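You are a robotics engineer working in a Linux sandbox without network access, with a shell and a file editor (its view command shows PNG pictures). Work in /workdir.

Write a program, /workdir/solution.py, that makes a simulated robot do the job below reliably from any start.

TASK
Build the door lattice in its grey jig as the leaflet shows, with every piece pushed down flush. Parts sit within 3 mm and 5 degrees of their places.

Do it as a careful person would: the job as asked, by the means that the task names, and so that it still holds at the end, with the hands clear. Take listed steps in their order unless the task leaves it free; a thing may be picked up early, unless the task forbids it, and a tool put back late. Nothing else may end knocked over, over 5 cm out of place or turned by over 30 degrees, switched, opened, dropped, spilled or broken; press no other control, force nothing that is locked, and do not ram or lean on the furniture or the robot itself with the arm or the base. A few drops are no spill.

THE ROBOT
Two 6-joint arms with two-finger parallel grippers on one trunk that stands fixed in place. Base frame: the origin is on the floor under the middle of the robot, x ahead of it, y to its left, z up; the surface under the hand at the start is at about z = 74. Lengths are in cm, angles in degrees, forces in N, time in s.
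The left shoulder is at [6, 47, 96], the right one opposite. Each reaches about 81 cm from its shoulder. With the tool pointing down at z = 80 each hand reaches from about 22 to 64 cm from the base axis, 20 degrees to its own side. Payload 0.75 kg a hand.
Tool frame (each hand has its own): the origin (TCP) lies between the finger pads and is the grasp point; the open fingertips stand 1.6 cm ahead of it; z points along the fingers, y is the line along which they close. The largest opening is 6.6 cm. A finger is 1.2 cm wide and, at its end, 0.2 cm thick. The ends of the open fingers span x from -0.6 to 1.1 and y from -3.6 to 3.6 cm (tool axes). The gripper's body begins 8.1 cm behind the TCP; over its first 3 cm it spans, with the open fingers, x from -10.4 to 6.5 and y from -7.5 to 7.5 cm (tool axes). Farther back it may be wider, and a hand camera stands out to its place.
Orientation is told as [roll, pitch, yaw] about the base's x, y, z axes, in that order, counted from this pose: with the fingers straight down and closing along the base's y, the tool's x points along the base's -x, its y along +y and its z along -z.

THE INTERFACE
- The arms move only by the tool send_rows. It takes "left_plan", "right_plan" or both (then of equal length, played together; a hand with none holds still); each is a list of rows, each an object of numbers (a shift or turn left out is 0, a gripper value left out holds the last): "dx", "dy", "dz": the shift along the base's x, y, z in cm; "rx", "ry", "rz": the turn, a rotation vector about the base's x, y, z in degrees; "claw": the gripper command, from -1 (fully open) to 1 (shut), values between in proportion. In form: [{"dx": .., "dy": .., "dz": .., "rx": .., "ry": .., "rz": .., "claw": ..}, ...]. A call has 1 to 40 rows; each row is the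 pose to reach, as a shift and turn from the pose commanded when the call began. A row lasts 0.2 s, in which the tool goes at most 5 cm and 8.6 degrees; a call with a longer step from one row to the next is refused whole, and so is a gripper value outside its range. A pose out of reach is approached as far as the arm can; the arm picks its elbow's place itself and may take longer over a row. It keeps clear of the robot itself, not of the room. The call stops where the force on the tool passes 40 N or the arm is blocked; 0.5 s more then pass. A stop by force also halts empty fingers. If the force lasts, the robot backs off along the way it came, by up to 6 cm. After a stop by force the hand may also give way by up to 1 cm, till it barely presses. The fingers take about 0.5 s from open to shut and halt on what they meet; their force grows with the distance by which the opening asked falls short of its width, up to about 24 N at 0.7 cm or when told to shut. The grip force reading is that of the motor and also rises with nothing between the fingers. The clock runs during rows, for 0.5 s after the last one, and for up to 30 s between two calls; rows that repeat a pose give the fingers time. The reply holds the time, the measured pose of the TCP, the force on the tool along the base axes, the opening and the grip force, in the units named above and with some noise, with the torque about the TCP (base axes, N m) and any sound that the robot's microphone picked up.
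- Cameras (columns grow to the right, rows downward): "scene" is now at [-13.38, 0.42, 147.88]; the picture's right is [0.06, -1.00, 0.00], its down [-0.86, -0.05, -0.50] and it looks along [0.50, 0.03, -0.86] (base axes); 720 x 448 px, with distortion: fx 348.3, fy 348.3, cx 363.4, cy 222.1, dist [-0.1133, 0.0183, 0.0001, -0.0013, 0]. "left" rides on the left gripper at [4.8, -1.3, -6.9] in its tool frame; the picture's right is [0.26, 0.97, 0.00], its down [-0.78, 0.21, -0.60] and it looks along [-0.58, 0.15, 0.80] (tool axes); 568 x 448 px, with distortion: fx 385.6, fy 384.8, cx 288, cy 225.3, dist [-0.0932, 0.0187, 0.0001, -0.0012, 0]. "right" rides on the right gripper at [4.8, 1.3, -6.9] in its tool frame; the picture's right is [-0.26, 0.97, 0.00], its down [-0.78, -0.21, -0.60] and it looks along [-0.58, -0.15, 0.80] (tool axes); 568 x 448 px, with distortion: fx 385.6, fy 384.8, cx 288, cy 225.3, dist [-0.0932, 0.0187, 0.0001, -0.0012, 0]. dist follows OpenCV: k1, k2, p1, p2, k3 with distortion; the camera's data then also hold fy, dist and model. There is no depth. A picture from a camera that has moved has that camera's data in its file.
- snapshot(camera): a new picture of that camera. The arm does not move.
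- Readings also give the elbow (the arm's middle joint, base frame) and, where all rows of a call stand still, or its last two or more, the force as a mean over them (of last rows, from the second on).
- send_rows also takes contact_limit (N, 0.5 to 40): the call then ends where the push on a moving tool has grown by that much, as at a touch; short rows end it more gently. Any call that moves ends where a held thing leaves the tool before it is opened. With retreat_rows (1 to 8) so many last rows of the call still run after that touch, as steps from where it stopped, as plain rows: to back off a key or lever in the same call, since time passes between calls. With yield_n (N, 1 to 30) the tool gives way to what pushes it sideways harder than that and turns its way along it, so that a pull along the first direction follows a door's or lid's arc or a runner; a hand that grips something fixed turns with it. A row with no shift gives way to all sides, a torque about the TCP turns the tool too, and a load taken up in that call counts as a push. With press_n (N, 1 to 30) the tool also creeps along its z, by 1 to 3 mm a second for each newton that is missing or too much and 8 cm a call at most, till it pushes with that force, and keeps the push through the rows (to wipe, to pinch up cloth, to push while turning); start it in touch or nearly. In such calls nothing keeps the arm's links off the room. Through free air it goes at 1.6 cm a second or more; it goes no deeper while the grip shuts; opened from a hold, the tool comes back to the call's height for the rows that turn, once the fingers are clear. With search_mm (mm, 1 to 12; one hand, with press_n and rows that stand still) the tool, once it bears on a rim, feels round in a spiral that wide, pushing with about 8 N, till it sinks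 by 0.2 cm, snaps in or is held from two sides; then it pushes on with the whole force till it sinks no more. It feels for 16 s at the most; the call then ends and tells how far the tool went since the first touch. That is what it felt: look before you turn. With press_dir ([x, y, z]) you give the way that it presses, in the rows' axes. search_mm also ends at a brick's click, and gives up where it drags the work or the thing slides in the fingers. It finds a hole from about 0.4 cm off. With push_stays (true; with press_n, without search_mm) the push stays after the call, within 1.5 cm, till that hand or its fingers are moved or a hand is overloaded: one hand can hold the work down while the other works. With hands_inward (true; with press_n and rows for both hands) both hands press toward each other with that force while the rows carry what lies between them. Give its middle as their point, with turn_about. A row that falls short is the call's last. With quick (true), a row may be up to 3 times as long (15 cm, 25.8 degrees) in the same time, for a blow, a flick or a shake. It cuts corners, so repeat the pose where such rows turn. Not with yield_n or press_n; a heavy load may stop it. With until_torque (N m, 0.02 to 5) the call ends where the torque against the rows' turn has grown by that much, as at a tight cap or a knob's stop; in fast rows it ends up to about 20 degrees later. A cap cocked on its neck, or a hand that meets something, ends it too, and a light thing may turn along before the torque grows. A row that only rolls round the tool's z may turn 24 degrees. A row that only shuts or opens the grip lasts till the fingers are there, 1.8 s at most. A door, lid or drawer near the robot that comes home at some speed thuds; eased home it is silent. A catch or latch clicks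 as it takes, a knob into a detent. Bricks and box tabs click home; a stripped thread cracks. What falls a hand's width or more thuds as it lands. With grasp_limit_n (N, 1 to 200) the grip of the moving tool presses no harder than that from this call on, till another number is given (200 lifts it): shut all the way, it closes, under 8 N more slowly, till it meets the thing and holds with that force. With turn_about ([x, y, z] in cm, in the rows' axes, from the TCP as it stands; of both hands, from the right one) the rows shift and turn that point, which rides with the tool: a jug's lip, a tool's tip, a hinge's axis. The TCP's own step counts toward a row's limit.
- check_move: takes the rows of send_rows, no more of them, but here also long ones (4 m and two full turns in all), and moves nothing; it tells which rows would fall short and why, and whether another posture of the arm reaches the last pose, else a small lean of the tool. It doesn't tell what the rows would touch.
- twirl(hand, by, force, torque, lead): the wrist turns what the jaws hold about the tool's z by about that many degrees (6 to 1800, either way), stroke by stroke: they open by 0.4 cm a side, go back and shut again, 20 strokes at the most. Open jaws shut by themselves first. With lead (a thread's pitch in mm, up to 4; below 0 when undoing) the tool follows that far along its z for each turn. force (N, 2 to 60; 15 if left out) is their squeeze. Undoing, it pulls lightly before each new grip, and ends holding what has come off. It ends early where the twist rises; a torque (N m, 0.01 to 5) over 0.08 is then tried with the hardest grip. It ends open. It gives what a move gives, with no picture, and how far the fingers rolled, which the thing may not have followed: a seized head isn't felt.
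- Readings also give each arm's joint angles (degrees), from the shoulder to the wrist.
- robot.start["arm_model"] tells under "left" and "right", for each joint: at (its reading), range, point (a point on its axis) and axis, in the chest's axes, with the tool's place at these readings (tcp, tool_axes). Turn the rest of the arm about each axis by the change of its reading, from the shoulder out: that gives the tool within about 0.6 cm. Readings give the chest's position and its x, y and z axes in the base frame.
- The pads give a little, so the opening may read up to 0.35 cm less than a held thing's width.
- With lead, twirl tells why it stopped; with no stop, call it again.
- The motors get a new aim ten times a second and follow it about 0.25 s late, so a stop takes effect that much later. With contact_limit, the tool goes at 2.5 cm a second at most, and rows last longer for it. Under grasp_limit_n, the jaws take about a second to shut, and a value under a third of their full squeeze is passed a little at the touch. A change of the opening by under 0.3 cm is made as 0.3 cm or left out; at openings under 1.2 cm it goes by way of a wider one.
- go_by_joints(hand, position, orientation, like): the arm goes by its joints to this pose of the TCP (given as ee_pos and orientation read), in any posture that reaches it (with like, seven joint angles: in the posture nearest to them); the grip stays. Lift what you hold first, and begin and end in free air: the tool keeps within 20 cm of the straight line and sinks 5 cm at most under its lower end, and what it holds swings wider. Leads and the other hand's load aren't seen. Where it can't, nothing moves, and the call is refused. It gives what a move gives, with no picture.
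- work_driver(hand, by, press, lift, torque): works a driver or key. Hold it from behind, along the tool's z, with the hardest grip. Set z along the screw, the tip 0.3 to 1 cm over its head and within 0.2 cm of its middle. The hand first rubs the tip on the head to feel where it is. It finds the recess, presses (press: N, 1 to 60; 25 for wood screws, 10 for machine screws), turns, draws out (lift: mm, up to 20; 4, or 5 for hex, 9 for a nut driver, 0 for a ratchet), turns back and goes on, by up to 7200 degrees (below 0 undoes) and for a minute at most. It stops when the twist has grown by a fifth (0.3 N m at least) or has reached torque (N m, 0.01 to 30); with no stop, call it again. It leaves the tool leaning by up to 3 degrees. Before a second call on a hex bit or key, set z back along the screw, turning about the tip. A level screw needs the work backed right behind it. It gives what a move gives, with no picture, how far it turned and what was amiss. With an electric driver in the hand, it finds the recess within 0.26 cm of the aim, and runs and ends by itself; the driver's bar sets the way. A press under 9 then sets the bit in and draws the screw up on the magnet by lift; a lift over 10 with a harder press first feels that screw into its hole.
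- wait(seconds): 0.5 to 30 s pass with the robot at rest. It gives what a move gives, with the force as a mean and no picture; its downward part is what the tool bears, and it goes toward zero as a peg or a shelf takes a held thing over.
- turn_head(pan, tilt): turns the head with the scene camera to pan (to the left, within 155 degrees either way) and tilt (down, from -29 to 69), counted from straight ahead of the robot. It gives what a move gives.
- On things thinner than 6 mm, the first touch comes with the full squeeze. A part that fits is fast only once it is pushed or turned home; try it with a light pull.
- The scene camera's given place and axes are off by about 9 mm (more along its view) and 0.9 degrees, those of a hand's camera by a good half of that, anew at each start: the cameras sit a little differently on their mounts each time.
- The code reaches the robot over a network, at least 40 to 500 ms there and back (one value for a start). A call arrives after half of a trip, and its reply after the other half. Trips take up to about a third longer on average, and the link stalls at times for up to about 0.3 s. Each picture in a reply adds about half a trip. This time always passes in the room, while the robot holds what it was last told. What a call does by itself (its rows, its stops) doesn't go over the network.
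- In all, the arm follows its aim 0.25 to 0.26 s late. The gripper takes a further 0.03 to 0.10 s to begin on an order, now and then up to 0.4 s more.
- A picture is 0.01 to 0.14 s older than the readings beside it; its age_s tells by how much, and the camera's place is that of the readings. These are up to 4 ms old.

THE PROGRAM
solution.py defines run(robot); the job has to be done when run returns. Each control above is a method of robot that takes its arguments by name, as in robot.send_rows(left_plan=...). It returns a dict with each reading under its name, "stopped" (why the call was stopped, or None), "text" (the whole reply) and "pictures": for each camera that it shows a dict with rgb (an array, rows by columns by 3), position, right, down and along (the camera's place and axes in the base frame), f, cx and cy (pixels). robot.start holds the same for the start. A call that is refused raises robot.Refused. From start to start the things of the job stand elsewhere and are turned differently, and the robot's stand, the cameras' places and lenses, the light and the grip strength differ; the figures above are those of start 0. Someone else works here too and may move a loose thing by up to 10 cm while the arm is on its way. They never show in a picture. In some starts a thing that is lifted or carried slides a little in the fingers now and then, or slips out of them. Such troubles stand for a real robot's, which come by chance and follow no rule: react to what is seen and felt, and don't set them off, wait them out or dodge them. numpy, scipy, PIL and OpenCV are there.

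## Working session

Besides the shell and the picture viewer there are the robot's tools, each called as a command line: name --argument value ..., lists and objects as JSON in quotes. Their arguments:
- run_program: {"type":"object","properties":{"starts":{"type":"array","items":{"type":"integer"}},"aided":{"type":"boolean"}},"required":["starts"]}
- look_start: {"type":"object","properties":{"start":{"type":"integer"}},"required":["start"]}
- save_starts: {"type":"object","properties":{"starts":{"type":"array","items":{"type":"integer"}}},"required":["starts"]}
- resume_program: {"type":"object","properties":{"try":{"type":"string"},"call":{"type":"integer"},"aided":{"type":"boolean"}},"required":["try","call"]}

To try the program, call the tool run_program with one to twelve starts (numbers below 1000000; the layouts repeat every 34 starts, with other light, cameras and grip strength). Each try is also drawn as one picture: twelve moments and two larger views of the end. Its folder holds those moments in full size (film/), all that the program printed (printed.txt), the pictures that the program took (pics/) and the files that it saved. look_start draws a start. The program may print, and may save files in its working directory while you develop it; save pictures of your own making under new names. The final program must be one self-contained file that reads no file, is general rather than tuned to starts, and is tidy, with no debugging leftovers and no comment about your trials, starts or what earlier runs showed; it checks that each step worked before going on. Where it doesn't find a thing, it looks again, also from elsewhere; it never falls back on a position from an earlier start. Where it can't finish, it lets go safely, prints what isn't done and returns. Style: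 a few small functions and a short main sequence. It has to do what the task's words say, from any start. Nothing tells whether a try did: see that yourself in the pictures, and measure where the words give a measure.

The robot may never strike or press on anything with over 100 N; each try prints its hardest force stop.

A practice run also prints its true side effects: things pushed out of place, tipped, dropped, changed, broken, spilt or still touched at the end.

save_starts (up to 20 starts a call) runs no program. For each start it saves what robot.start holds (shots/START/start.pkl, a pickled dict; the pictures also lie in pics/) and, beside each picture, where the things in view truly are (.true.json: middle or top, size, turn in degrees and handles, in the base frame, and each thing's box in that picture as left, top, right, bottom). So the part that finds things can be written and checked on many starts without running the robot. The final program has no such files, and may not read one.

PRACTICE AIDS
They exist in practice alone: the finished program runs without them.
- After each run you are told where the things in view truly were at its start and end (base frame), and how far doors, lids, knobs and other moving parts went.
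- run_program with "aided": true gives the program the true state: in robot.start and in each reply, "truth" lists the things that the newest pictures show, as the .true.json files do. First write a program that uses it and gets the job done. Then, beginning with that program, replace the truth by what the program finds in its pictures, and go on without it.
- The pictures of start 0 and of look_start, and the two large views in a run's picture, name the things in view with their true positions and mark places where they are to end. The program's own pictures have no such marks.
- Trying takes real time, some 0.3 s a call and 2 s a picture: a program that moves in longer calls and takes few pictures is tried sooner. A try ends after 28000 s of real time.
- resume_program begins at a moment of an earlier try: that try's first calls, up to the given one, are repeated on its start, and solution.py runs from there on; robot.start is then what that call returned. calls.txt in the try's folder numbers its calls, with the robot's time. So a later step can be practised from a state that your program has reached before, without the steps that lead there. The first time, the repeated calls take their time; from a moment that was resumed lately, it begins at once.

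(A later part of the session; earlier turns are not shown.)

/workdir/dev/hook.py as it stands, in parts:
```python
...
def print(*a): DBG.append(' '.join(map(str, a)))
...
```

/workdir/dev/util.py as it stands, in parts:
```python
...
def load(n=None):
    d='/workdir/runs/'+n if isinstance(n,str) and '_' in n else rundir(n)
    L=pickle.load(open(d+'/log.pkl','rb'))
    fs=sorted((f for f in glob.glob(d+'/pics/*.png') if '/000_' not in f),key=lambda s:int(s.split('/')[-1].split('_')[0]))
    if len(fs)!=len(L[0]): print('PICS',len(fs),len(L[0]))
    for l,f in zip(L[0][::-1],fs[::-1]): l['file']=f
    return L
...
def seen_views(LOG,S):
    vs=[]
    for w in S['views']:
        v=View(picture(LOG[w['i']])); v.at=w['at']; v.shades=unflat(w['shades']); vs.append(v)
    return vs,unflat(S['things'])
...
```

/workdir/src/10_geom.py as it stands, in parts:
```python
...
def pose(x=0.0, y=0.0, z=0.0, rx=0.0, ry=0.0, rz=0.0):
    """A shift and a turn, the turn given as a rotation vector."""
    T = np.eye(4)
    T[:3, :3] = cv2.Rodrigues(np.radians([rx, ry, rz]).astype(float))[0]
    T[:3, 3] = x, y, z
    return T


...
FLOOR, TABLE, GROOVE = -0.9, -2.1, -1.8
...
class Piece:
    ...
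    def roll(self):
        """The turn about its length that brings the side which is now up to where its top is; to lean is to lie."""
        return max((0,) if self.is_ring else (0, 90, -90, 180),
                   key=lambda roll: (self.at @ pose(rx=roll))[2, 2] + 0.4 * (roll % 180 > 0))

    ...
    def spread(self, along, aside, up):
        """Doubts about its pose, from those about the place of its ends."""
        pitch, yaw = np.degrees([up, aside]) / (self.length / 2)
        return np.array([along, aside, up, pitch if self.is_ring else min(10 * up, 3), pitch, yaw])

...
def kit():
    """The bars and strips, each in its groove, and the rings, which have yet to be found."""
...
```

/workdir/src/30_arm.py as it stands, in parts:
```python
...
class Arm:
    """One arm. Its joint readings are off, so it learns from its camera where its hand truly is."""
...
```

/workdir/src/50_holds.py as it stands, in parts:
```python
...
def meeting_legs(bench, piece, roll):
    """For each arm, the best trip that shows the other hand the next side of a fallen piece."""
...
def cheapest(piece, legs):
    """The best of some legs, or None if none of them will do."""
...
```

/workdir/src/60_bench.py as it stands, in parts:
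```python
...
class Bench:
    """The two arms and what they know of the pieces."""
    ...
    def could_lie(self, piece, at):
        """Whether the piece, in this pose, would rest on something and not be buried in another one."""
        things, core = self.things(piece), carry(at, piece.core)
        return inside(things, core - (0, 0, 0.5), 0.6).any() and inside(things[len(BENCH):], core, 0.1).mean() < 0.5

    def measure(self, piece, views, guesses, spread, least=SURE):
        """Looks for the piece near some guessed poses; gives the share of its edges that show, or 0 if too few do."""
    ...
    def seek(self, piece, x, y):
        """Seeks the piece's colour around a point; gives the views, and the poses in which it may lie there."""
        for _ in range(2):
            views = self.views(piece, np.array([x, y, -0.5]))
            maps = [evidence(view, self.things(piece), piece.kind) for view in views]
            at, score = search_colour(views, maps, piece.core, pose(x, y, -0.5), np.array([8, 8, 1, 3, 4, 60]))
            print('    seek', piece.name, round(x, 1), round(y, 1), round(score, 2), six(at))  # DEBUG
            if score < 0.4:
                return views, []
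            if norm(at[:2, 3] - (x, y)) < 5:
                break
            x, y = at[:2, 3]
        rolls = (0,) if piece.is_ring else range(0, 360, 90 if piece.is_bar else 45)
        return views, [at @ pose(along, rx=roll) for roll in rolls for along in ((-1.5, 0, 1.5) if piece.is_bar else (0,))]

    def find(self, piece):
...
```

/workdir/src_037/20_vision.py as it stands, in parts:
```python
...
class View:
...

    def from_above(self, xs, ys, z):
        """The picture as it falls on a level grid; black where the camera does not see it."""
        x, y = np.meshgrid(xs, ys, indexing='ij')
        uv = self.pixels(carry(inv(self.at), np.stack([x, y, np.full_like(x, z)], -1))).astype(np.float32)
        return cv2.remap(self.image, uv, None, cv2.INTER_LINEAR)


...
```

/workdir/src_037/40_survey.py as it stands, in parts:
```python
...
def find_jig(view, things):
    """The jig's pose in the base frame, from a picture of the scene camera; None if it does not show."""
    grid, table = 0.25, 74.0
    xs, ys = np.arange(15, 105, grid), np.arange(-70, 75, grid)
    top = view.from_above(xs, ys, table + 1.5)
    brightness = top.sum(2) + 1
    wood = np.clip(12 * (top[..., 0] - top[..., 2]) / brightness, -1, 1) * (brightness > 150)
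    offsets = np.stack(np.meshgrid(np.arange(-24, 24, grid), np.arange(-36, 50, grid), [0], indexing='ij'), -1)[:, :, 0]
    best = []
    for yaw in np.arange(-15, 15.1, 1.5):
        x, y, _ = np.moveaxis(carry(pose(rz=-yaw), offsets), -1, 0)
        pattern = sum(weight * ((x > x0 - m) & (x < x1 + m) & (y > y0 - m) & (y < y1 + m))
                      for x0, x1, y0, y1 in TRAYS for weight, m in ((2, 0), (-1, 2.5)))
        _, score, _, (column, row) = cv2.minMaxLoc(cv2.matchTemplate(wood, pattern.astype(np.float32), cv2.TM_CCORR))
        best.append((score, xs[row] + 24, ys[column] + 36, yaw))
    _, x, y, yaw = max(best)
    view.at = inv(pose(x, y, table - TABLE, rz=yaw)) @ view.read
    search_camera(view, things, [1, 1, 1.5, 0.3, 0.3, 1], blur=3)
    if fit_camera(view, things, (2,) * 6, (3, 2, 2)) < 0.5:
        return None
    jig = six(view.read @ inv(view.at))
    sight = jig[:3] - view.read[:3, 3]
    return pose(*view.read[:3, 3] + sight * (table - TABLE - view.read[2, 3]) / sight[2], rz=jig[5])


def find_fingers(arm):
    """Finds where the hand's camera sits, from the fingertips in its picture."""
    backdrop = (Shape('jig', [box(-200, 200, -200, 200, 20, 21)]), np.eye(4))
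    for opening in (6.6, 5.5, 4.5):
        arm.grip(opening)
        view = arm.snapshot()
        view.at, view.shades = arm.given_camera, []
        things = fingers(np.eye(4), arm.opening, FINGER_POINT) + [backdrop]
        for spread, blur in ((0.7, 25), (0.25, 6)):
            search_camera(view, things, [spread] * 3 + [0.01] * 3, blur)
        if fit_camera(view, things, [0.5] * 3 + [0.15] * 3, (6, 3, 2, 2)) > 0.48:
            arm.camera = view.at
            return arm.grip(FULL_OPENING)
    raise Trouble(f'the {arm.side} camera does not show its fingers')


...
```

```bash
cd /workdir && cat dev/mk.py dev/e12.py dev/e14.py dev/e15.py dev/util.py dev/t1.py dev/k3.py dev/s2.py; ls runs | tail -12; ls runs/040_start5 | head -30
```

```text
# mk.py experiment [run point]
import sys,glob,pickle,base64,zlib,py_compile
state=None
for run,point in zip(sys.argv[2::2],sys.argv[3::2]):
    L=pickle.load(open('/workdir/runs/'+run+'/log.pkl','rb')); raw=L[5][point]; n=pickle.loads(raw)['n']
    r=[m for m in L[1] if m['n']<=n][-1]['r']
    state=(state or [])+[(r['left_ee_pos']+r['right_ee_pos'],base64.b64encode(zlib.compress(raw)).decode())]; print('resume',run,'call',n)
s=''.join(open(f).read() for f in sorted(glob.glob('/workdir/src/[1-8]*.py')))+open('/workdir/dev/hook.py').read()+f'STATE = {state!r}\n'+open(sys.argv[1]).read()
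open('/workdir/solution.py','w').write(s); py_compile.compile('/workdir/solution.py',doraise=True)
def main(robot):
    job(robot)
    say(DBG[-1], 'calls', Spy.n, 'stops', sum('STOP' in l or 'SAYS' in l for l in DBG), [l for l in DBG if l.startswith(('RISEN', 'Stopped')) or ': ' in l[:10]])
def main(robot):
    rng = np.random.default_rng(int(abs(robot.start['left_ee_pos'][0]) * 1000))
    drops = [f'strip {i}' for i in rng.choice(8, 3, replace=False) + 1] + [f'bar {rng.choice([2, 3, 6, 7, 7, 6, 1, 8])}', f'ring {rng.integers(1, 5)}']
    say('drops', drops)
    plain = Grip.bring
    def bring(self):
        if self.piece.name in drops:
            drops.remove(self.piece.name); a = self.arm
            k = rng.uniform(0.1, 1); goal = raised(self.goal, CARRY_LEVEL - self.goal[2, 3]) @ inv(self.held)
            way = a.path(a.tool(), goal, 2); a.send(a.led(way[:int(k * len(way)) + 1]), None)
            print('DROP', self.piece.name, six(a.tool() @ self.held)); a.grip(self.hold.span + .6); a.grip(0); self.check()
        return plain(self)
    Grip.bring = bring
    b = restore(robot)
    if b is None:
        b = Bench(robot); b.survey(); checkpoint('cal', b)
    bad = []
    for piece in b.pieces:
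        try:
            install(b, piece)
            checkpoint(piece.name + ' done', b)
        except Trouble as t:
            print('GAVE UP', t); bad.append(str(t)); b.clear()
            if piece.is_bar or len(bad) > 3: break
    if not bad:
        r = risen_pieces(b); say('RISEN', [p.name for p in r])
    b.clear()
    say('BAD', bad, 'calls', Spy.n, 'legs', [len(p.tried) for p in b.pieces], 'stops', sum('STOP' in l or 'SAYS' in l for l in DBG))
# strips only: drop each at an awkward place, and get it upright onto the free mat again
def main(robot):
    rng = np.random.default_rng(int(abs(robot.start['left_ee_pos'][0]) * 1000) + 7)
    b = Bench(robot); b.survey(); checkpoint('cal', b)
    plain = Grip.bring; todo = {}; out = []
    def bring(self):
        if self.piece.name in todo:
            x, y, yaw = todo.pop(self.piece.name); a = self.arm
            goal = max([pose(x, y, 3, rz=yaw + k) @ inv(self.held) for k in (0, 180)], key=lambda t: room(a, t))
            a.move(goal); print('DROP', self.piece.name, six(a.tool() @ self.held)); a.grip(self.hold.span + .6); a.grip(0); self.check()
        return plain(self)
    Grip.bring = bring
    Grip.is_last = lambda self: False
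    plain_holds = holds
    for k, i in enumerate([9, 8, 11, 10, 12, 15]):
        piece = b.pieces[i]
        piece.place = pose(-3 - 3 * (k % 3), 5 - 10 * (k // 3) , FLOOR + .8, rz=90)
        mode = rng.integers(1, 4)
        todo[piece.name] = [(rng.uniform(-8, 2), rng.uniform(-15.3, -13.3), rng.normal() * 8), (rng.uniform(-8, 2), rng.uniform(-15.3, -13.3), rng.normal() * 8),
                            (rng.uniform(-8, 2), rng.uniform(-22, -14), rng.normal() * 25), (rng.uniform(-15, -13.3), rng.uniform(-8, 4), 90 + rng.normal() * 8)][mode]
        globals()['holds'] = lambda p, roll: (h for h in plain_holds(p, roll) if h.is_tight == (p.laps_up and p.name in todo))
        for attempt in range(9):
            try:
                if piece.lost: b.find(piece)
                if piece.misfit()[0] < 1 and piece.name not in todo: break
                carry_piece(b, piece)
            except Trouble as t:
                print(f'{piece.name}: {t}'); piece.lost = True; b.clear()
        else: print('GAVE UP'); attempt = 99
        out.append(attempt); checkpoint(piece.name + ' done', b)
        if attempt == 99: break
    b.clear()
    say('attempts', out, 'calls', Spy.n, 'stops', sum('STOP' in l or 'SAYS' in l for l in DBG))
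import glob,pickle,sys,time
for f in sorted(glob.glob('/workdir/src/[1-8]*.py')): exec(compile(open(f).read(),f,'exec'))
sys.path.insert(0,'/workdir/dev')
from mont import mont, plot
np.set_printoptions(precision=2,suppress=True,linewidth=220)
def rundir(n=None):
    return sorted(glob.glob('/workdir/runs/*_*'),key=lambda s:int(s.split('/')[-1].split('_')[0]))[-1] if n in (None,'-') else glob.glob(f'/workdir/runs/{int(n):03d}_*')[0]
def overlay(view,things,wanted=None,scale=2,flip=True,reach=2,text='',dots=True):
    o=Outline(view,things,wanted,4).match(reach); im=cv2.resize(view.rgb[:,:,::-1],None,fx=scale,fy=scale,interpolation=cv2.INTER_CUBIC)
    for p,h,w in zip(o.uv if dots else [],o.hits(),o.weight):
        cv2.circle(im,tuple(np.round(((p+.5)*scale-.5)*8).astype(int)),8,(255,0,0) if w==0 else (0,200,0) if h else (0,0,255),-1,cv2.LINE_AA,3)
    im=np.ascontiguousarray(im[::-1,::-1]) if flip else im
    cv2.putText(im,text,(5,25),0,0.7,(0,255,255),2); return im
def unflat(L):
    out=[]
    for d,at in L:
        s=Shape.__new__(Shape); vars(s).update(d); out.append((s,at))
    return out
def load(n=None):
    d='/workdir/runs/'+n if isinstance(n,str) and '_' in n else rundir(n)
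    L=pickle.load(open(d+'/log.pkl','rb'))
    fs=sorted((f for f in glob.glob(d+'/pics/*.png') if '/000_' not in f),key=lambda s:int(s.split('/')[-1].split('_')[0]))
    if len(fs)!=len(L[0]): print('PICS',len(fs),len(L[0]))
    for l,f in zip(L[0][::-1],fs[::-1]): l['file']=f
    return L
def picture(l):
    return l['pic'] if 'rgb' in l['pic'] else dict(l['pic'],rgb=cv2.imread(l['file'])[:,:,::-1].copy())
def seen_views(LOG,S):
    vs=[]
    for w in S['views']:
        v=View(picture(LOG[w['i']])); v.at=w['at']; v.shades=unflat(w['shades']); vs.append(v)
    return vs,unflat(S['things'])
def keep(*a): pass
# shove planning for awkward poses
exec(open('/workdir/dev/util.py').read())
L=load('038_start3'); S=pickle.loads(L[5]['cal'])
b=Bench.__new__(Bench); b.arms=[]; b.pieces=kit(); b.park=lambda a:None
class Done(Exception): pass
def stop(*a,**k): raise Done
for d in S['arms']:
    a=Arm.__new__(Arm); vars(a).update(d); a.move=stop; b.arms.append(a)
for p in b.pieces[:8]: p.at=p.place
for k,(x,y,z,yaw,pitch,roll) in [(15,(-5.8,-13.45,-1.3,180,0,0)),(15,(3,-13.5,-1.3,180,0,0)),(15,(-13.5,3.4,-1.3,90,0,0)),(9,(-14.6,.2,-1.85,-85,0,-90)),(9,(-4,-14.5,-1.84,6,0,-90)),(9,(-4,-14.02,-1.85,0,0,90)),(9,(-4.6,-15.3,-1.7,-4,0,45)),(9,(-4.5,-15.6,-1.52,1,0,-70)),(9,(6,-14.3,-1.85,0,0,90)),(9,(1.4,-14.2,-1.3,7,0,0)),(9,(-14.1,-2.6,-1.85,89,0,89)),(9,(-14.8,-.7,-1.85,-83,0,89)),(9,(-7,-18.7,-1.15,0,0,89)),(8,(7.4,5.5,.95,-45,0,90)),(8,(7.4,5.5,.95,90,0,90)),(5,(0,14.4,-1.8,0,0,90)),(5,(-14.1,0,-1.8,90,0,90)),(16,(-5,-15.8,-1.0,0,0,8))]:
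    p=b.pieces[k]; old=p.at; p.at=pose(x,y,z,rz=yaw)@pose(ry=pitch)@pose(rx=roll); t=time.time(); print('--',p.name,x,y,yaw,roll)
    r=p.roll(); leg=cheapest(p, meeting_legs(b,p,r) if r else onward_legs(b,b.arms,p,0,p.untwisted(),b.things(p)))
    t1=time.time()
    try: leg or shove(b,p)
    except Done: pass
    except Trouble as e: print(e)
    print('     ',round(t1-t,1),round(time.time()-t1,1)); p.at=old; p.tried=[]
# k3.py run piece [max lines] : the story of one piece
import sys,re
sys.path.insert(0,'/workdir/dev')
import numpy as np
from scipy.spatial.transform import Rotation as R
L=open(f'/workdir/runs/{sys.argv[1]}/dbg.txt').read().split('\n'); name=sys.argv[2]; N=int(sys.argv[3]) if len(sys.argv)>3 else 30
def P(s):
    v=np.array(s.split(),float); M=R.from_rotvec(v[3:],degrees=True).as_matrix()
    return f'({v[0]:.1f},{v[1]:.1f},{v[2]:.2f} y{np.degrees(np.arctan2(M[1,0],M[0,0])):.0f} p{np.degrees(np.arcsin(M[2,0])):.0f} r{np.degrees(np.arctan2(M[2,1],M[2,2])):.0f})'
on=False; out=[]; 
for i,l in enumerate(L):
    if re.match(name+' (left|right)',l) or (not on and (l.startswith('    measure '+name) or l.startswith('    seek '+name))): on=True
    if on and (l.startswith('POINT '+name+' done') or l.startswith('GAVE UP')): break
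    if not on: continue
    b=re.findall(r'\[([^\]]*)\]',l)
    if re.match(name+' (left|right) drag',l): out.append('DRAG '+l.split()[2][0]+' '+re.sub(' +',' ',' | '.join(b)))
    elif re.match(name+' (left|right)',l): out.append(l[len(name)+1:].split('[')[0]+'->'+','.join(b[0].split()[:2])+' c'+l.split()[-1]+':')
    elif not out: out.append('')
    if l.startswith('    measure') or l.startswith('    sight'): out[-1]+=f' {l.split()[0][0].upper()}{L[i+1].split()[1]} {l.split()[3]}{P(b[1])}'
    elif l.startswith('      drag'): out[-1]+=' d'+re.sub(' +',' ',' '.join(b[0].split()[:3]))
    elif l.startswith('    thread'): out[-1]+=' TH'+l.split()[3]+' '+' '.join(b[0].split()[:3])
    elif l.startswith('    seek'): out[-1]+=' k'+l.split()[5]
    elif l.startswith('DROP'): out[-1]+=' DROP'+P(b[0])
    elif l.startswith('      gripped'): out[-1]+=' g'+l.split()[1]
    elif l.startswith('   push'): out[-1]+=' P'
    elif 'STOP' in l or 'SAYS' in l: out[-1]+=' !!'+l.strip()[:110]
    elif l.startswith(name+':'): out[-1]+=' T:'+l.split(': ')[1][-22:]
print('==',*sys.argv[1:3]); print('\n'.join(o[:520] for o in out[:N]))
# s2.py half scale cols run:k:view[:raw] ... : crops around the measured piece, with its outline
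exec(open('/workdir/dev/util.py').read())
ims=[];C={}; half,scale=int(sys.argv[1]),int(sys.argv[2])
for a in sys.argv[4:]:
    run,k,i,*raw=a.split(':')
    if run not in C: C[run]=load(run)
    vs,th=seen_views(C[run][0],C[run][4][int(k)]); v=vs[int(i)]
    im=overlay(v,th,[len(th)-1],scale,False,dots=not raw)
    u=(v.pixels(carry(inv(v.at),th[-1][1][:3,3]))*scale).astype(int); h=half*scale
    im=cv2.copyMakeBorder(im,h,h,h,h,0); u=np.clip(u,0,np.array(im.shape[1::-1])-2*h-1)
    im=np.ascontiguousarray(im[u[1]:u[1]+2*h,u[0]:u[0]+2*h][::-1,::-1]); cv2.putText(im,a[4:],(5,20),0,0.6,(0,255,255),2); ims.append(im)
mont(ims,int(sys.argv[3]),'/workdir/tmp/s.png')
039_start1
039_start11
039_start13
039_start14
039_start3
039_start5
040_start1
040_start11
040_start13
040_start14
040_start3
040_start5
calls.txt
dbg.txt
film
film.png
log.pkl
pics
printed.txt
solution.py
```

```bash
cd /workdir && grep -v "look\|settle" runs/040_start5/dbg.txt | cut -c1-200 | tail -120
```

```text
POINT cal 44
strip 2 right (0, 2.2, 0.4, 90, 30) [-3.   5.  -0.1] 13.8
    measure strip 2 0.95 [ 0.01 -0.   -0.   -0.01  0.   -0.01] [ -7.69 -21.2   -1.    -0.01   0.    -0.01]
      # 0 call 47
    thread strip 2 0.98 [-0.01  0.    0.02 -1.1  -0.    0.03] [ -7.71 -21.2   -0.98  -1.11   0.     0.03]
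      # 1 call 51
      threaded [0.03 0.07 0.   0.18 0.21 0.01] 4.4
      gripped 3.78 [-0.    0.07 -0.05  0.08  0.22  0.01]
POINT strip 2 held 56
DROP strip 2 [ -6.97 -16.81   3.1    0.19  -0.06 155.96]
strip 2: strip 2 is not in the fingers
    measure strip 2 0.3 [ 0.56  0.13 -0.64 -1.76 -7.28 -2.24] [ -7.45 -16.71  -1.54   9.29  -4.46 153.32]
      # 2 call 68
    seek strip 2 -6.9 -16.8 0.65 [ -7.49 -17.42  -0.24  -1.91  -8.05 -57.73]
    measure strip 2 0.94 [ -0.44  -0.07  -0.19  77.76 -14.79   1.7 ] [ -7.75 -17.1   -0.5   61.18 -58.81 -40.59]
      # 3 call 72
strip 2 right (-90, -1.4, 0.0, 180, 0) [-19.   0.   3.] 1.6
    measure strip 2 0.91 [-0.   -0.   -0.   -0.02  0.03 -0.02] [ -7.75 -17.1   -0.5   61.19 -58.76 -40.59]
      # 4 call 76
      gripped 1.49 [-0.01  0.01  0.07 -0.01 -0.28 -0.04]
POINT strip 2 held+ 82
    sight strip 2 0.9 [ 0.05  0.04 -0.1  -0.03 -0.27  0.17] [-18.91   0.13   3.23   0.35  68.56 165.89]
      # 5 call 88
strip 2 left (0, 2.7, 0.0, 180, 0) [-20.    0.   -1.3] 8.0
      gripped 0.38 [-0.05  0.05 -0.08 -0.03 -0.07 -0.26]
    sight strip 2 0.87 [ 0.07 -0.    0.22 -0.26  0.15  0.03] [-20.14  -0.08   2.86  -0.02  -0.24 134.81]
      # 6 call 101
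      go up=-0.15 -> [ 0.05 -0.    0.07 -0.06  0.04  0.06] 0.06
strip 2 left (0, 1.4, 0.0, 180, 25) [-3.   5.  -0.1] 3.3
    measure strip 2 0.99 [ 0.02 -0.01 -0.    0.09  0.    0.22] [-20.     0.02  -1.3    0.04   0.1  135.22]
      # 7 call 110
      gripped 0.38 [ 0.14  0.09  0.04  0.    0.17 -0.07]
POINT strip 2 held++ 117
    sight strip 2 0.83 [-0.16 -0.01  0.04 -0.5  -0.55  0.14] [-2.81  5.16  2.86 -0.4   0.09 90.14]
      # 8 call 123
      go up=-0.15 -> [ 0.02 -0.09  0.01 -0.11 -0.01  0.08] 0.01
POINT strip 2 done 129
strip 1 right (0, 2.2, 0.4, 90, 25) [-6.   5.  -0.1] 12.8
    measure strip 1 0.4 [ 0.   -0.49 -0.01  0.03 -0.08 -0.25] [ -7.7  -18.09  -1.01   0.03  -0.08  -0.25]
      # 9 call 133
    measure strip 1 0.56 [ 0.05 -0.77 -0.45 -0.51 -0.62  0.94] [ -7.65 -18.37  -1.35  -0.51  -0.62   0.94]
      # 10 call 139
    seek strip 1 -7.7 -17.6 0.87 [ -7.63 -17.89  -0.96  -1.83   0.57  -0.24]
    measure strip 1 0.83 [-0.08 -0.05 -0.13 49.08 -0.35  0.74] [ -7.71 -17.94  -1.09  47.26   0.09   0.28]
      # 11 call 143
strip 1 right drag [ -2.09 -17.92  -1.11] [-12.11  -0.    -0.  ] [  0.   0. -90.] 0
      dragging [-0.02 -0.03 -0.   -0.2   0.38 -0.14]
      dragged [ 0.08  0.02  0.1   0.07 -0.3   0.29]
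    measure strip 1 0.0 [-0.26 -0.08 -0.07 -0.52  1.67  2.51] [-19.07 -18.02  -0.97  -0.52   1.66   2.8 ]
      # 12 call 157
    seek strip 1 -18.8 -17.9 0.71 [ -8.58 -20.15  -1.26  -0.88   8.17 -17.11]
    seek strip 1 -8.6 -20.1 0.86 [ -8.37 -19.62  -0.85   1.49   2.78  -7.21]
    measure strip 1 0.87 [ 0.11 -0.25 -0.29 87.81 -3.    1.49] [ -8.3  -19.87  -1.15  88.95  -6.35  -6.44]
      # 13 call 167
strip 1 right drag [ -3.2  -20.47  -1.17] [-11.55  -0.    -0.  ] [ 0.  0. 90.] 0
      dragging [-0.01 -0.07  0.08 -0.26  0.09  0.09]
      dragged [ 0.11 -0.01  0.11  0.   -0.38  0.15]
    measure strip 1 0.59 [ 2.09  0.81 -0.67 89.84 -5.63  3.66] [-16.68 -19.37  -1.57  89.2  -12.01  -2.75]
      # 14 call 182
    seek strip 1 -18.9 -19.9 0.95 [-15.36 -19.34  -1.15   0.78  -1.48  -9.71]
    measure strip 1 0.88 [ 0.14 -0.25 -0.27 89.13 -3.29  3.71] [-15.26 -19.61  -1.42  89.27 -12.04  -2.83]
      # 15 call 186
strip 1 right drag [-10.2  -20.29  -1.14] [-5. -0. -0.] [  0.   0. -60.] 0
      dragging [-0.05 -0.   -0.04  0.07 -0.08 -0.02]
      dragged [ 0.11  0.08  0.15 -0.23 -0.46 -0.01]
    measure strip 1 0.89 [ 2.08  0.61 -0.92 88.61 -0.42 -0.67] [-17.11 -19.35  -1.82  88.37  -7.76  -8.18]
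      # 16 call 200
strip 1 right drag [-21.23 -17.64  -1.98] [-0. -5. -0.] [ 0.  0. 90.] 0
      dragging [-0.05  0.04  0.    0.01  0.15  0.11]
      dragged [ 0.05  0.07  0.16  0.18 -0.09 -0.04]
    measure strip 1 0.47 [ 0.07  0.65 -1.54 84.81 21.34  2.05] [-16.93 -22.72  -2.44  86.42  13.73  -6.08]
      # 17 call 214
    seek strip 1 -17.1 -23.3 0.97 [-16.84 -21.64  -1.59  -0.49   4.29  18.01]
    measure strip 1 0.89 [-0.13 -0.13 -0.24 88.91  0.11  6.87] [-16.95 -21.81  -1.82  88.11  17.52  17.72]
      # 18 call 218
strip 1 right drag [-19.91 -23.98  -1.7 ] [-0.   38.21 -0.  ] [ 27.41 -27.41  86.94] 0
      dragging [-0.04  0.08  0.09  0.15  0.33  0.02]
      dragged [ 0.03 -0.12  0.02 -0.16  0.16 -0.31]
    measure strip 1 0.04 [ 0.56  0.25 -0.4   0.05  1.98  1.41] [-16.52  15.85  -1.3   -0.34   1.97  23.9 ]
      # 19 call 235
    seek strip 1 -16.9 15.4 0.57 [-17.06  -7.61  -0.85  -1.73   4.84 -54.28]
    seek strip 1 -17.1 -7.6 0.97 [-16.49  -9.42  -1.71   0.71   3.9  -50.1 ]
    measure strip 1 0.92 [ 0.14 -0.16 -0.12 90.58 -4.49  1.45] [-16.53  -9.63  -1.83  82.78 -40.49 -40.65]
      # 20 call 245
strip 1 right drag [-14.63 -13.49  -1.82] [-0.   24.33 -0.  ] [ 10.47 -18.13  59.37] 0
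      dragging [-0.14  0.04 -0.06  0.11  0.35  0.24]
      dragged [-0.01 -0.07 -0.04 -0.06 -0.2   0.23]
    measure strip 1 0.0 [ 0.02 -0.14 -0.04  0.15 -0.41  1.01] [-16.63  13.6   -0.94  -0.05  -0.44 -51.03]
      # 21 call 261
    seek strip 1 -16.5 13.7 0.97 [-18.56  -4.32  -1.72   1.25   5.06 -46.08]
    seek strip 1 -18.6 -4.3 0.96 [-18.63  -4.21  -1.66   1.     2.82 -40.85]
    measure strip 1 0.97 [ 0.13 -0.17 -0.16 89.47 -4.01  0.55] [-18.65  -4.42  -1.82  84.79 -33.44 -33.8 ]
      # 22 call 271
strip 1 right drag [-14.63  -7.74  -1.86] [-5. -0. -0.] [-11.77 -11.77 -89.44] 0
      dragging [ 0.04 -0.02  0.1  -0.22 -0.15 -0.08]
      dragged [ 0.1   0.04  0.17  0.18 -0.03 -0.01]
    measure strip 1 0.37 [ 0.48  0.93  0.34 87.49 -1.92 -3.95] [-21.67  -4.06  -0.56  82.65 -34.71 -38.1 ]
      # 23 call 287
    seek strip 1 -22.7 -4.4 0.96 [-19.62  -3.32  -1.67   0.56   1.74 -47.13]
    measure strip 1 0.94 [ 0.14 -0.14 -0.14 90.49 -2.73  0.09] [-19.63  -3.51  -1.81  84.29 -38.27 -38.04]
      # 24 call 291
strip 1 left drag [-16.67  -7.98  -1.72] [-0.   18.36 -0.  ] [-15.69 -27.18 -58.57] 0
      dragging [-0.12  0.05 -0.13  0.15  0.22 -0.09]
      dragged [ 0.02 -0.03  0.03 -0.13  0.02 -0.04]
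GAVE UP
POINT strip 1 done 299
```

```bash
cd /workdir && cat > dev/t2.py <<'EOF'
exec(open('/workdir/dev/util.py').read())
L=load('040_start5'); S=pickle.loads(L[5]['cal'])
b=Bench.__new__(Bench); b.arms=[]; b.pieces=kit(); b.park=lambda a:None
for d in S['arms']:
    a=Arm.__new__(Arm); vars(a).update(d); b.arms.append(a)
p=b.pieces[8]
for s in [(-17.11,-19.35,-1.82,88.37,-7.76,-8.18),(-16.95,-21.81,-1.82,88.11,17.52,17.72),(-16.53,-9.63,-1.83,82.78,-40.49,-40.65),(-18.65,-4.42,-1.82,84.79,-33.44,-33.8),(-15.26,-19.61,-1.42,89.27,-12.04,-2.83),(-8.3,-19.87,-1.15,88.95,-6.35,-6.44)]:
    p.at=pose(*s); print(p.roll(), cheapest(p,meeting_legs(b,p,p.roll())))
EOF
python3 dev/t2.py; python3 dev/k3.py 040_start1 'strip 2' 10; grep -v "look\|settle" runs/040_start1/dbg.txt | cut -c1-200 | head -60
```

```text
strip 1 right (-90, -1.4, 0.0, 180, 0) [-19.   0.   3.] 2.2
-90 <__main__.Leg object at 0x7fe2ce545ba0>
strip 1 right (-90, 1.4, 0.0, 0, 0) [-19.   0.   3.] 2.3
-90 <__main__.Leg object at 0x7fe2ce4c9d00>
strip 1 right (-90, 1.4, 0.0, 180, 0) [-19.   0.   3.] 1.9
-90 <__main__.Leg object at 0x7fe2cea2ae40>
strip 1 right (-90, -2.0, 0.0, 180, 0) [-19.   0.   3.] 1.9
-90 <__main__.Leg object at 0x7fe2cbeb0690>
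strip 1 right (-90, 2.0, 0.0, 180, 0) [-19.   0.   3.] 2.5
-90 <__main__.Leg object at 0x7fe2ce562820>
strip 1 right (-90, 2.0, 0.0, 0, 0) [-19.   0.   3.] 2.6
-90 <__main__.Leg object at 0x7fe2ce562900>
== 040_start1 strip 2
right (0, 2.2, 0.4, 90, 34) ->-3.,5. c14.0: M0 0.95(-7.7,-21.2,-1.00 y0 p-0 r0) TH0.99 -0.06 0.05 -0.01 g3.78 DROP(-7.0,-16.8,3.06 y-24 p0 r0) T: is not in the fingers M2 0.32(-6.8,-17.5,3.54 y-7 p7 r4) k0.6 M3 0.63(-8.3,-16.4,0.19 y-1 p-1 r85) k0.25 k0.92 k0.58 M4 0.62(-8.2,-16.2,0.25 y-2 p-1 r84) k0.24 k0.55 k0.59 M5 0.68(-8.4,-16.2,0.08 y-2 p-1 r46) k0.48 k0.59 M6 0.66(-8.4,-16.1,0.09 y-2 p-1 r46) k0.52 k0.59 M7 0.66(-8.3,-16.3,0.26 y-2 p-1 r84) k0.69 k0.41 M8 0.0(-1.7,30.8,-2.69 y-14 p8 r2) k0.25 k0.25 T: is no
POINT cal 44
strip 2 right (0, 2.2, 0.4, 90, 34) [-3.   5.  -0.1] 14.0
    measure strip 2 0.95 [-0.    0.   -0.   -0.    0.04  0.02] [ -7.7  -21.19  -1.    -0.     0.04   0.02]
      # 0 call 47
    thread strip 2 0.99 [-0.06  0.05 -0.01 -0.71 -0.2  -0.2 ] [ -7.77 -21.14  -1.01  -0.71  -0.17  -0.18]
      # 1 call 51
      threaded [ 0.01  0.21  0.1  -0.14 -0.06 -0.16] 4.41
      gripped 3.78 [0.07 0.08 0.02 0.34 0.02 0.09]
POINT strip 2 held 57
DROP strip 2 [ -6.96 -16.82   3.06   0.01  -0.15 -24.04]
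strip 2: strip 2 is not in the fingers
    measure strip 2 0.32 [ 0.52 -0.63  4.44  4.77 -6.51 17.2 ] [ -6.79 -17.54   3.54   3.28  -7.35  -7.22]
      # 2 call 69
    seek strip 2 -7.0 -16.7 0.6 [ -8.37 -16.29   0.51   1.83   4.07  -2.4 ]
    measure strip 2 0.63 [ 0.05 -0.12 -0.31 83.31 -1.74  2.98] [ -8.35 -16.4    0.19  85.13  -0.21  -1.98]
      # 3 call 73
    seek strip 2 14 -33 0.25 [ 17.62 -32.71  -0.4   -0.03   0.05  -2.01]
    seek strip 2 -18 -28 0.92 [ -6.08 -14.71  -1.26   0.31   3.77  -3.68]
    seek strip 2 -6.1 -14.7 0.58 [ -8.2  -16.08   0.49  -0.17   4.98  -1.8 ]
    measure strip 2 0.62 [-0.02 -0.15 -0.25 83.93 -2.92  2.78] [ -8.24 -16.23   0.25  83.74  -0.18  -2.33]
      # 4 call 91
    seek strip 2 0 -35 0.24 [ 15.49 -34.76   0.04   0.08   0.62 -27.13]
    seek strip 2 0 0 0.55 [ -7.46 -14.91   0.69  -0.12   7.97  -2.3 ]
    seek strip 2 -7.5 -14.9 0.59 [ -8.3  -16.15   0.56  -0.6    4.47  -2.23]
    measure strip 2 0.68 [-0.11 -0.05 -0.49 46.55 -2.85  1.59] [ -8.45 -16.2    0.08  45.91   0.48  -2.31]
      # 5 call 109
    seek strip 2 -20 0 0.48 [ -6.46 -14.36  -1.17  -2.3    2.23   0.51]
    seek strip 2 -6.5 -14.4 0.59 [ -8.2  -16.04   0.56   0.12   5.26  -2.42]
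    measure strip 2 0.66 [-0.16 -0.11 -0.49 45.76 -3.45  1.97] [ -8.41 -16.15   0.09  45.83   0.56  -2.43]
      # 6 call 121
    seek strip 2 0 -18 0.52 [ -6.46 -15.6   -0.23  -0.23  10.51  13.84]
    seek strip 2 -6.5 -15.6 0.59 [ -8.19 -16.13   0.55   0.5    5.06  -1.99]
    measure strip 2 0.66 [-0.06 -0.17 -0.3  83.97 -2.83  2.97] [ -8.27 -16.29   0.26  84.44  -0.18  -2.38]
      # 7 call 133
    seek strip 2 0 26 0.69 [-7.6  22.05  2.76  1.32 -2.68  0.25]
    seek strip 2 -7.6 22.0 0.41 [ -1.74  30.76  -2.69   0.74  -7.87 -13.4 ]
    measure strip 2 0.0 [ 0. -0. -0.  0.  0.  0.] [ -1.74  30.76  -2.69   0.74  -7.87 -13.4 ]
      # 8 call 145
    seek strip 2 -20 24 0.25 [-32.3   28.11  -0.51  -0.02   0.01  46.31]
    seek strip 2 -5 -48 0.25 [ -5.49 -58.48  -0.26  -0.01  -0.11  -4.44]
strip 2: strip 2 is nowhere to be seen
    measure strip 2 0.33 [ 0.51 -0.67  4.47  4.49 -6.29 17.45] [ -6.82 -17.57   3.57   3.05  -7.08  -6.97]
      # 9 call 167
    seek strip 2 -7.0 -16.7 0.6 [ -8.3  -16.29   0.5    2.22   4.42  -2.21]
    measure strip 2 0.65 [-0.11 -0.03 -0.43 48.97 -2.71  1.65] [ -8.44 -16.29   0.08  51.15   0.46  -2.36]
      # 10 call 171
    seek strip 2 14 -33 0.25 [ 17.67 -33.32  -0.39  -0.03   0.16   1.99]
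    seek strip 2 -18 -28 0.92 [ -6.01 -14.7   -1.25  -0.56   3.62  -3.8 ]
    seek strip 2 -6.0 -14.7 0.58 [ -8.18 -16.04   0.52   0.73   5.59  -1.17]
    measure strip 2 0.64 [-0.17 -0.13 -0.43 45.24 -4.26  0.96] [ -8.39 -16.16   0.1   45.9    0.57  -2.38]
      # 11 call 189
    seek strip 2 0 -35 0.24 [ 15.7  -34.9   -0.01   0.06   0.49 -20.61]
    seek strip 2 0 0 0.55 [ -7.5  -15.     0.7   -1.32   7.78  -1.49]
    seek strip 2 -7.5 -15.0 0.59 [ -8.35 -16.14   0.56  -0.9    5.15  -1.4 ]
    measure strip 2 0.64 [ 0.03 -0.12 -0.32 85.1  -3.38  2.61] [ -8.35 -16.26   0.24  84.16  -0.23  -2.31]
      # 12 call 207
    seek strip 2 -20 0 0.5 [ -9.01 -15.17   0.6    0.55  -0.82   1.79]
    seek strip 2 -9.0 -15.2 0.58 [ -8.48 -16.18   0.57   0.82   4.52  -2.37]
    measure strip 2 0.71 [ 0.01 -0.06 -0.53 44.82 -2.71  1.78] [ -8.51 -16.24   0.04  45.61   0.64  -2.26]
      # 13 call 219
```

```bash
cd /workdir && python3 dev/s2.py 110 2 4 040_start1:2:0 040_start1:2:1:raw 040_start1:3:0 040_start1:3:1 040_start1:4:0 040_start1:4:1 040_start1:5:0 040_start1:5:1 && echo ok
```

```text
ok
```

View /workdir/tmp/s.png

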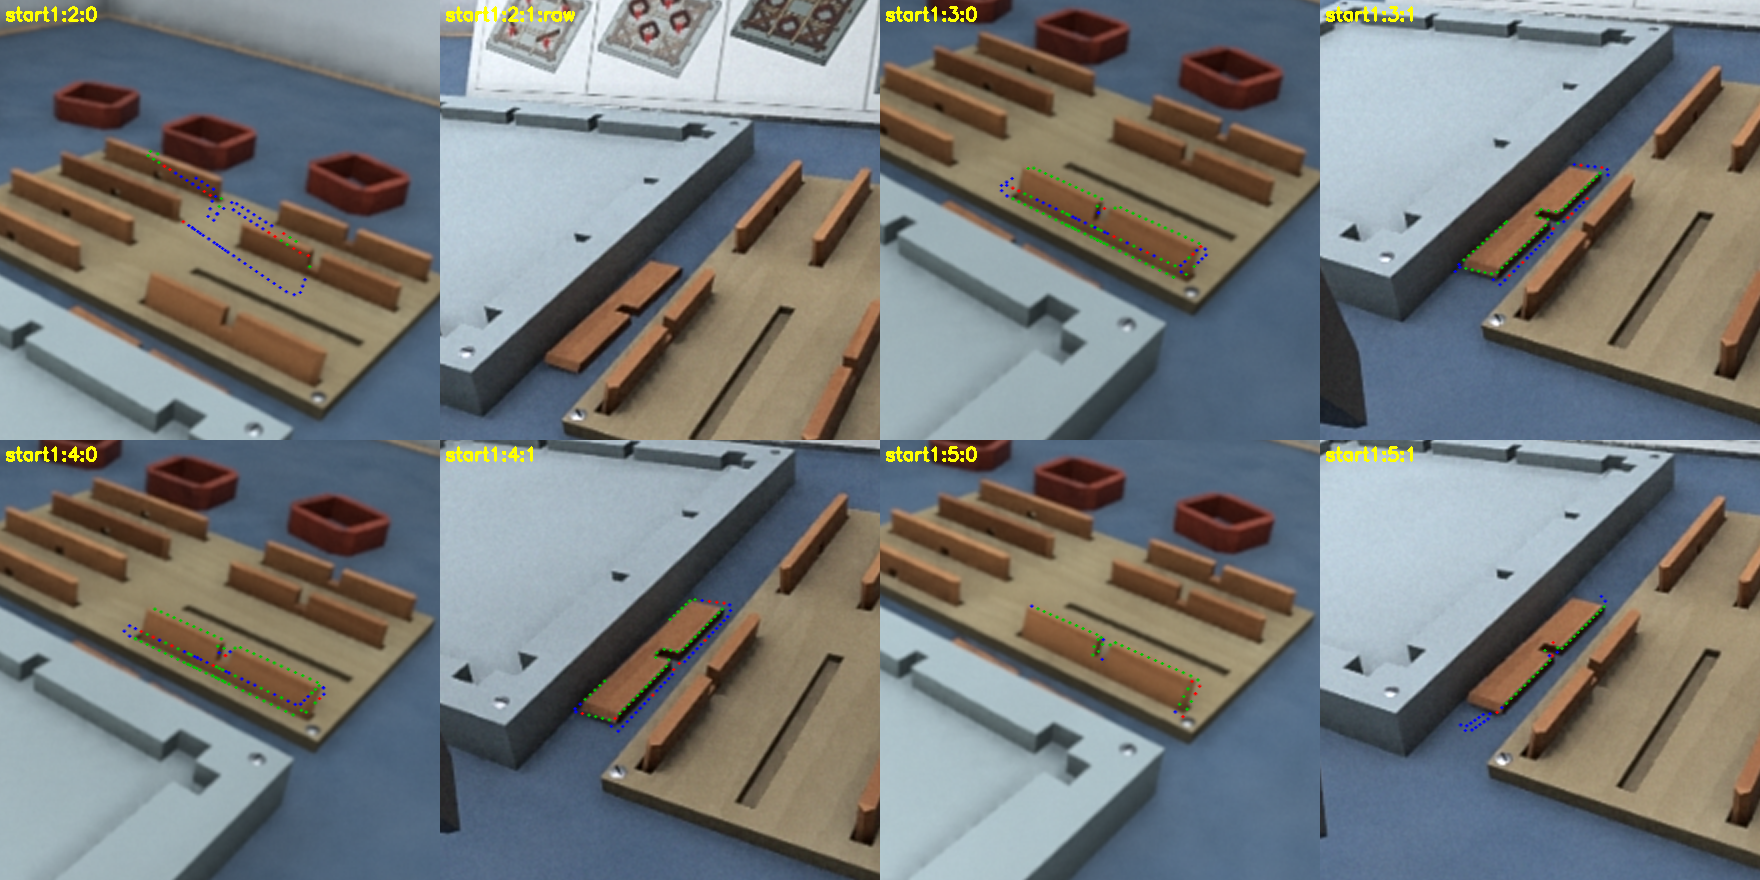

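```bash
cd /workdir && cp -r src src_040 && python3 - <<'EOF'
import re
p='src/60_bench.py'; s=open(p).read()
old="""        rolls = (0,) if piece.is_ring else range(0, 360, 90 if piece.is_bar else 45)
        return views, [at @ pose(along, rx=roll) for roll in rolls for along in ((-1.5, 0, 1.5) if piece.is_bar else (0,))]
"""
new="""        spots = [at] if self.could_lie(piece, at) else [at] + [view.slid(at, TABLE + 0.4) for view in views]
        rolls = (0,) if piece.is_ring else range(0, 360, 90 if piece.is_bar else 45)
        return views, [spot @ pose(along, rx=roll)
                       for spot, roll, along in product(spots, rolls, (-1.5, 0, 1.5) if piece.is_bar else (0,))]
"""
assert old in s; open(p,'w').write(s.replace(old,new))
p='src/20_vision.py'; s=open(p).read()
old="""    def from_above(self, xs, ys, z):"""
new="""    def slid(self, at, level):
        \"\"\"A pose, slid along the line of sight to another level.\"\"\"
        sight = (at - self.at)[:3, 3]
        return pose(*sight * (level - at[2, 3]) / sight[2]) @ at

    def from_above(self, xs, ys, z):"""
assert old in s; open(p,'w').write(s.replace(old,new))
p='src/40_survey.py'; s=open(p).read()
print(s[s.index('    jig = six'):s.index('def find_fingers')])
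EOF
cat > dev/t3.py <<'EOF'
exec(open('/workdir/dev/util.py').read())
L=load('040_start1')
b=Bench.__new__(Bench); b.pieces=kit(); p=b.pieces[9]; p.lost=True
for k in (3,4,5):
    vs,th=seen_views(L[0],L[4][k]); b.views=lambda *a:vs; t=time.time()
    views,g=b.seek(p,-7,-16); b.measure(p,views,g,p.spread(.6,.5,.5)+(0,0,0,6,0,0),.55); print(len(g),time.time()-t)
EOF
python3 dev/t3.py; cat dev/hook.py
```

```text
    jig = six(view.read @ inv(view.at))
    sight = jig[:3] - view.read[:3, 3]
    return pose(*view.read[:3, 3] + sight * (table - TABLE - view.read[2, 3]) / sight[2], rz=jig[5])



    seek strip 2 -7 -16 0.6 [ -8.38 -16.25   0.51  -1.21   4.15  -1.82]
    measure strip 2 0.98 [ 2.84  1.82 -2.07 91.3  -3.48  3.08] [ -5.64 -14.56  -1.81  90.05  -1.66  -1.6 ]
24 4.27581787109375
    seek strip 2 -7 -16 0.58 [ -8.14 -16.07   0.52   0.59   5.8   -1.71]
    measure strip 2 0.99 [ 2.65  1.55 -2.06 90.15 -5.06  4.11] [ -5.67 -14.58  -1.79  90.69  -1.89  -1.82]
24 4.2554028034210205
    seek strip 2 -7 -16 0.59 [ -8.31 -16.17   0.57   1.43   4.51  -2.06]
    measure strip 2 0.97 [ 2.75  1.64 -2.17 89.97 -3.55  3.65] [ -5.68 -14.57  -1.78  91.37  -1.68  -1.55]
24 3.932103395462036


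import pickle, time, base64, zlib
LOG, MOV, KEEP, SEEN, POINTS = [], [], {}, [], {}
say, DBG = print, []
def print(*a): DBG.append(' '.join(map(str, a)))
class Spy:
    n = 0
    def __init__(s, robot): s.robot, s.start, s.Refused = robot, robot.start, robot.Refused
    def __getattr__(s, name):
        def call(**kw):
            r = getattr(s.robot, name)(**kw); Spy.n += 1
            if name == 'snapshot': pic = r['pictures'][kw['camera']]; LOG.append(dict(cam=kw['camera'], pic={k: v for k, v in pic.items() if k != 'rgb'}, n=Spy.n, key=pic['rgb'][::40, ::40].tobytes()))
            else: MOV.append(dict(name=name, n=Spy.n, r={k: v for k, v in r.items() if k.endswith(('pos', 'force', 'width', 'clock'))}))
            if r.get('stopped'): print('   STOP', Spy.n, r['stopped'])
            t = r.get('text', '')
            for line in t.split('\n'):
                if line.strip() and not line.strip().startswith(('left_', 'right_', 'left joints', 'right joints', 'stopped in', 'stops so far', 'clock', 'chest', 'head')) and name != 'snapshot': print('   SAYS', Spy.n, line[:200])
            return r
        return call
np.set_printoptions(precision=2, suppress=True, linewidth=220)
def flat(things): return [(vars(s), at) for s, at in things]
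def keep(name, views, things):
    print('      #', len(SEEN), 'call', Spy.n)
    SEEN.append(dict(name=name, n=Spy.n, things=flat(things), views=[dict(i=[k for k, l in enumerate(LOG) if l['key'] == v.rgb[::40, ::40].tobytes()][-1], at=v.at, shades=flat(v.shades)) for v in views]))
def checkpoint(name, bench, grip=None):
    while name in POINTS: name += '+'
    POINTS[name] = pickle.dumps(dict(n=Spy.n, grip=grip and dict(piece=bench.pieces.index(grip.piece), arm=bench.arms.index(grip.arm), hold=vars(grip.hold), goal=grip.goal, held=grip.held), arms=[{k: v for k, v in vars(a).items() if k != 'robot'} for a in bench.arms],
                                     pieces=[dict(at=p.at, lost=p.lost) for p in bench.pieces]))
    print('POINT', name, Spy.n)
def restore(robot):
    if STATE is None: return None
    S = pickle.loads(zlib.decompress(base64.b64decode(min(STATE, key=lambda s: norm(np.r_[robot.start['left_ee_pos'], robot.start['right_ee_pos']] - s[0]))[1]))); Spy.n = S['n']
    b = Bench.__new__(Bench); b.robot = robot; b.arms = []; b.pieces = []
    for d in S['arms']:
        a = Arm.__new__(Arm); a.strain = np.zeros(6); a.stopped = False; a.posture = list(robot.start[d['side'] + '_joint angles']); vars(a).update(d); a.robot = robot; b.arms.append(a)
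    b.pieces = kit()
    for p, d in zip(b.pieces, S['pieces']): p.at = d['at']; p.lost = d.get('lost', False)
    if S.get('grip'):
        d = S['grip']; h = Hold.__new__(Hold); vars(h).update(d['hold'])
        b.grip = Grip(b, b.pieces[d['piece']], Leg(0, b.arms[d['arm']], h, np.eye(4), d['goal'])); b.grip.held = d['held']
    return b
job = run
def run(robot):
    try: main(Spy(robot))
    except Exception:
        import traceback; print('CRASH', traceback.format_exc()); say(DBG[-1][-900:])
    finally: open('dbg.txt', 'w').write('\n'.join(DBG)); pickle.dump((LOG, MOV, KEEP, robot.start, SEEN, POINTS), open('log.pkl', 'wb'))
```

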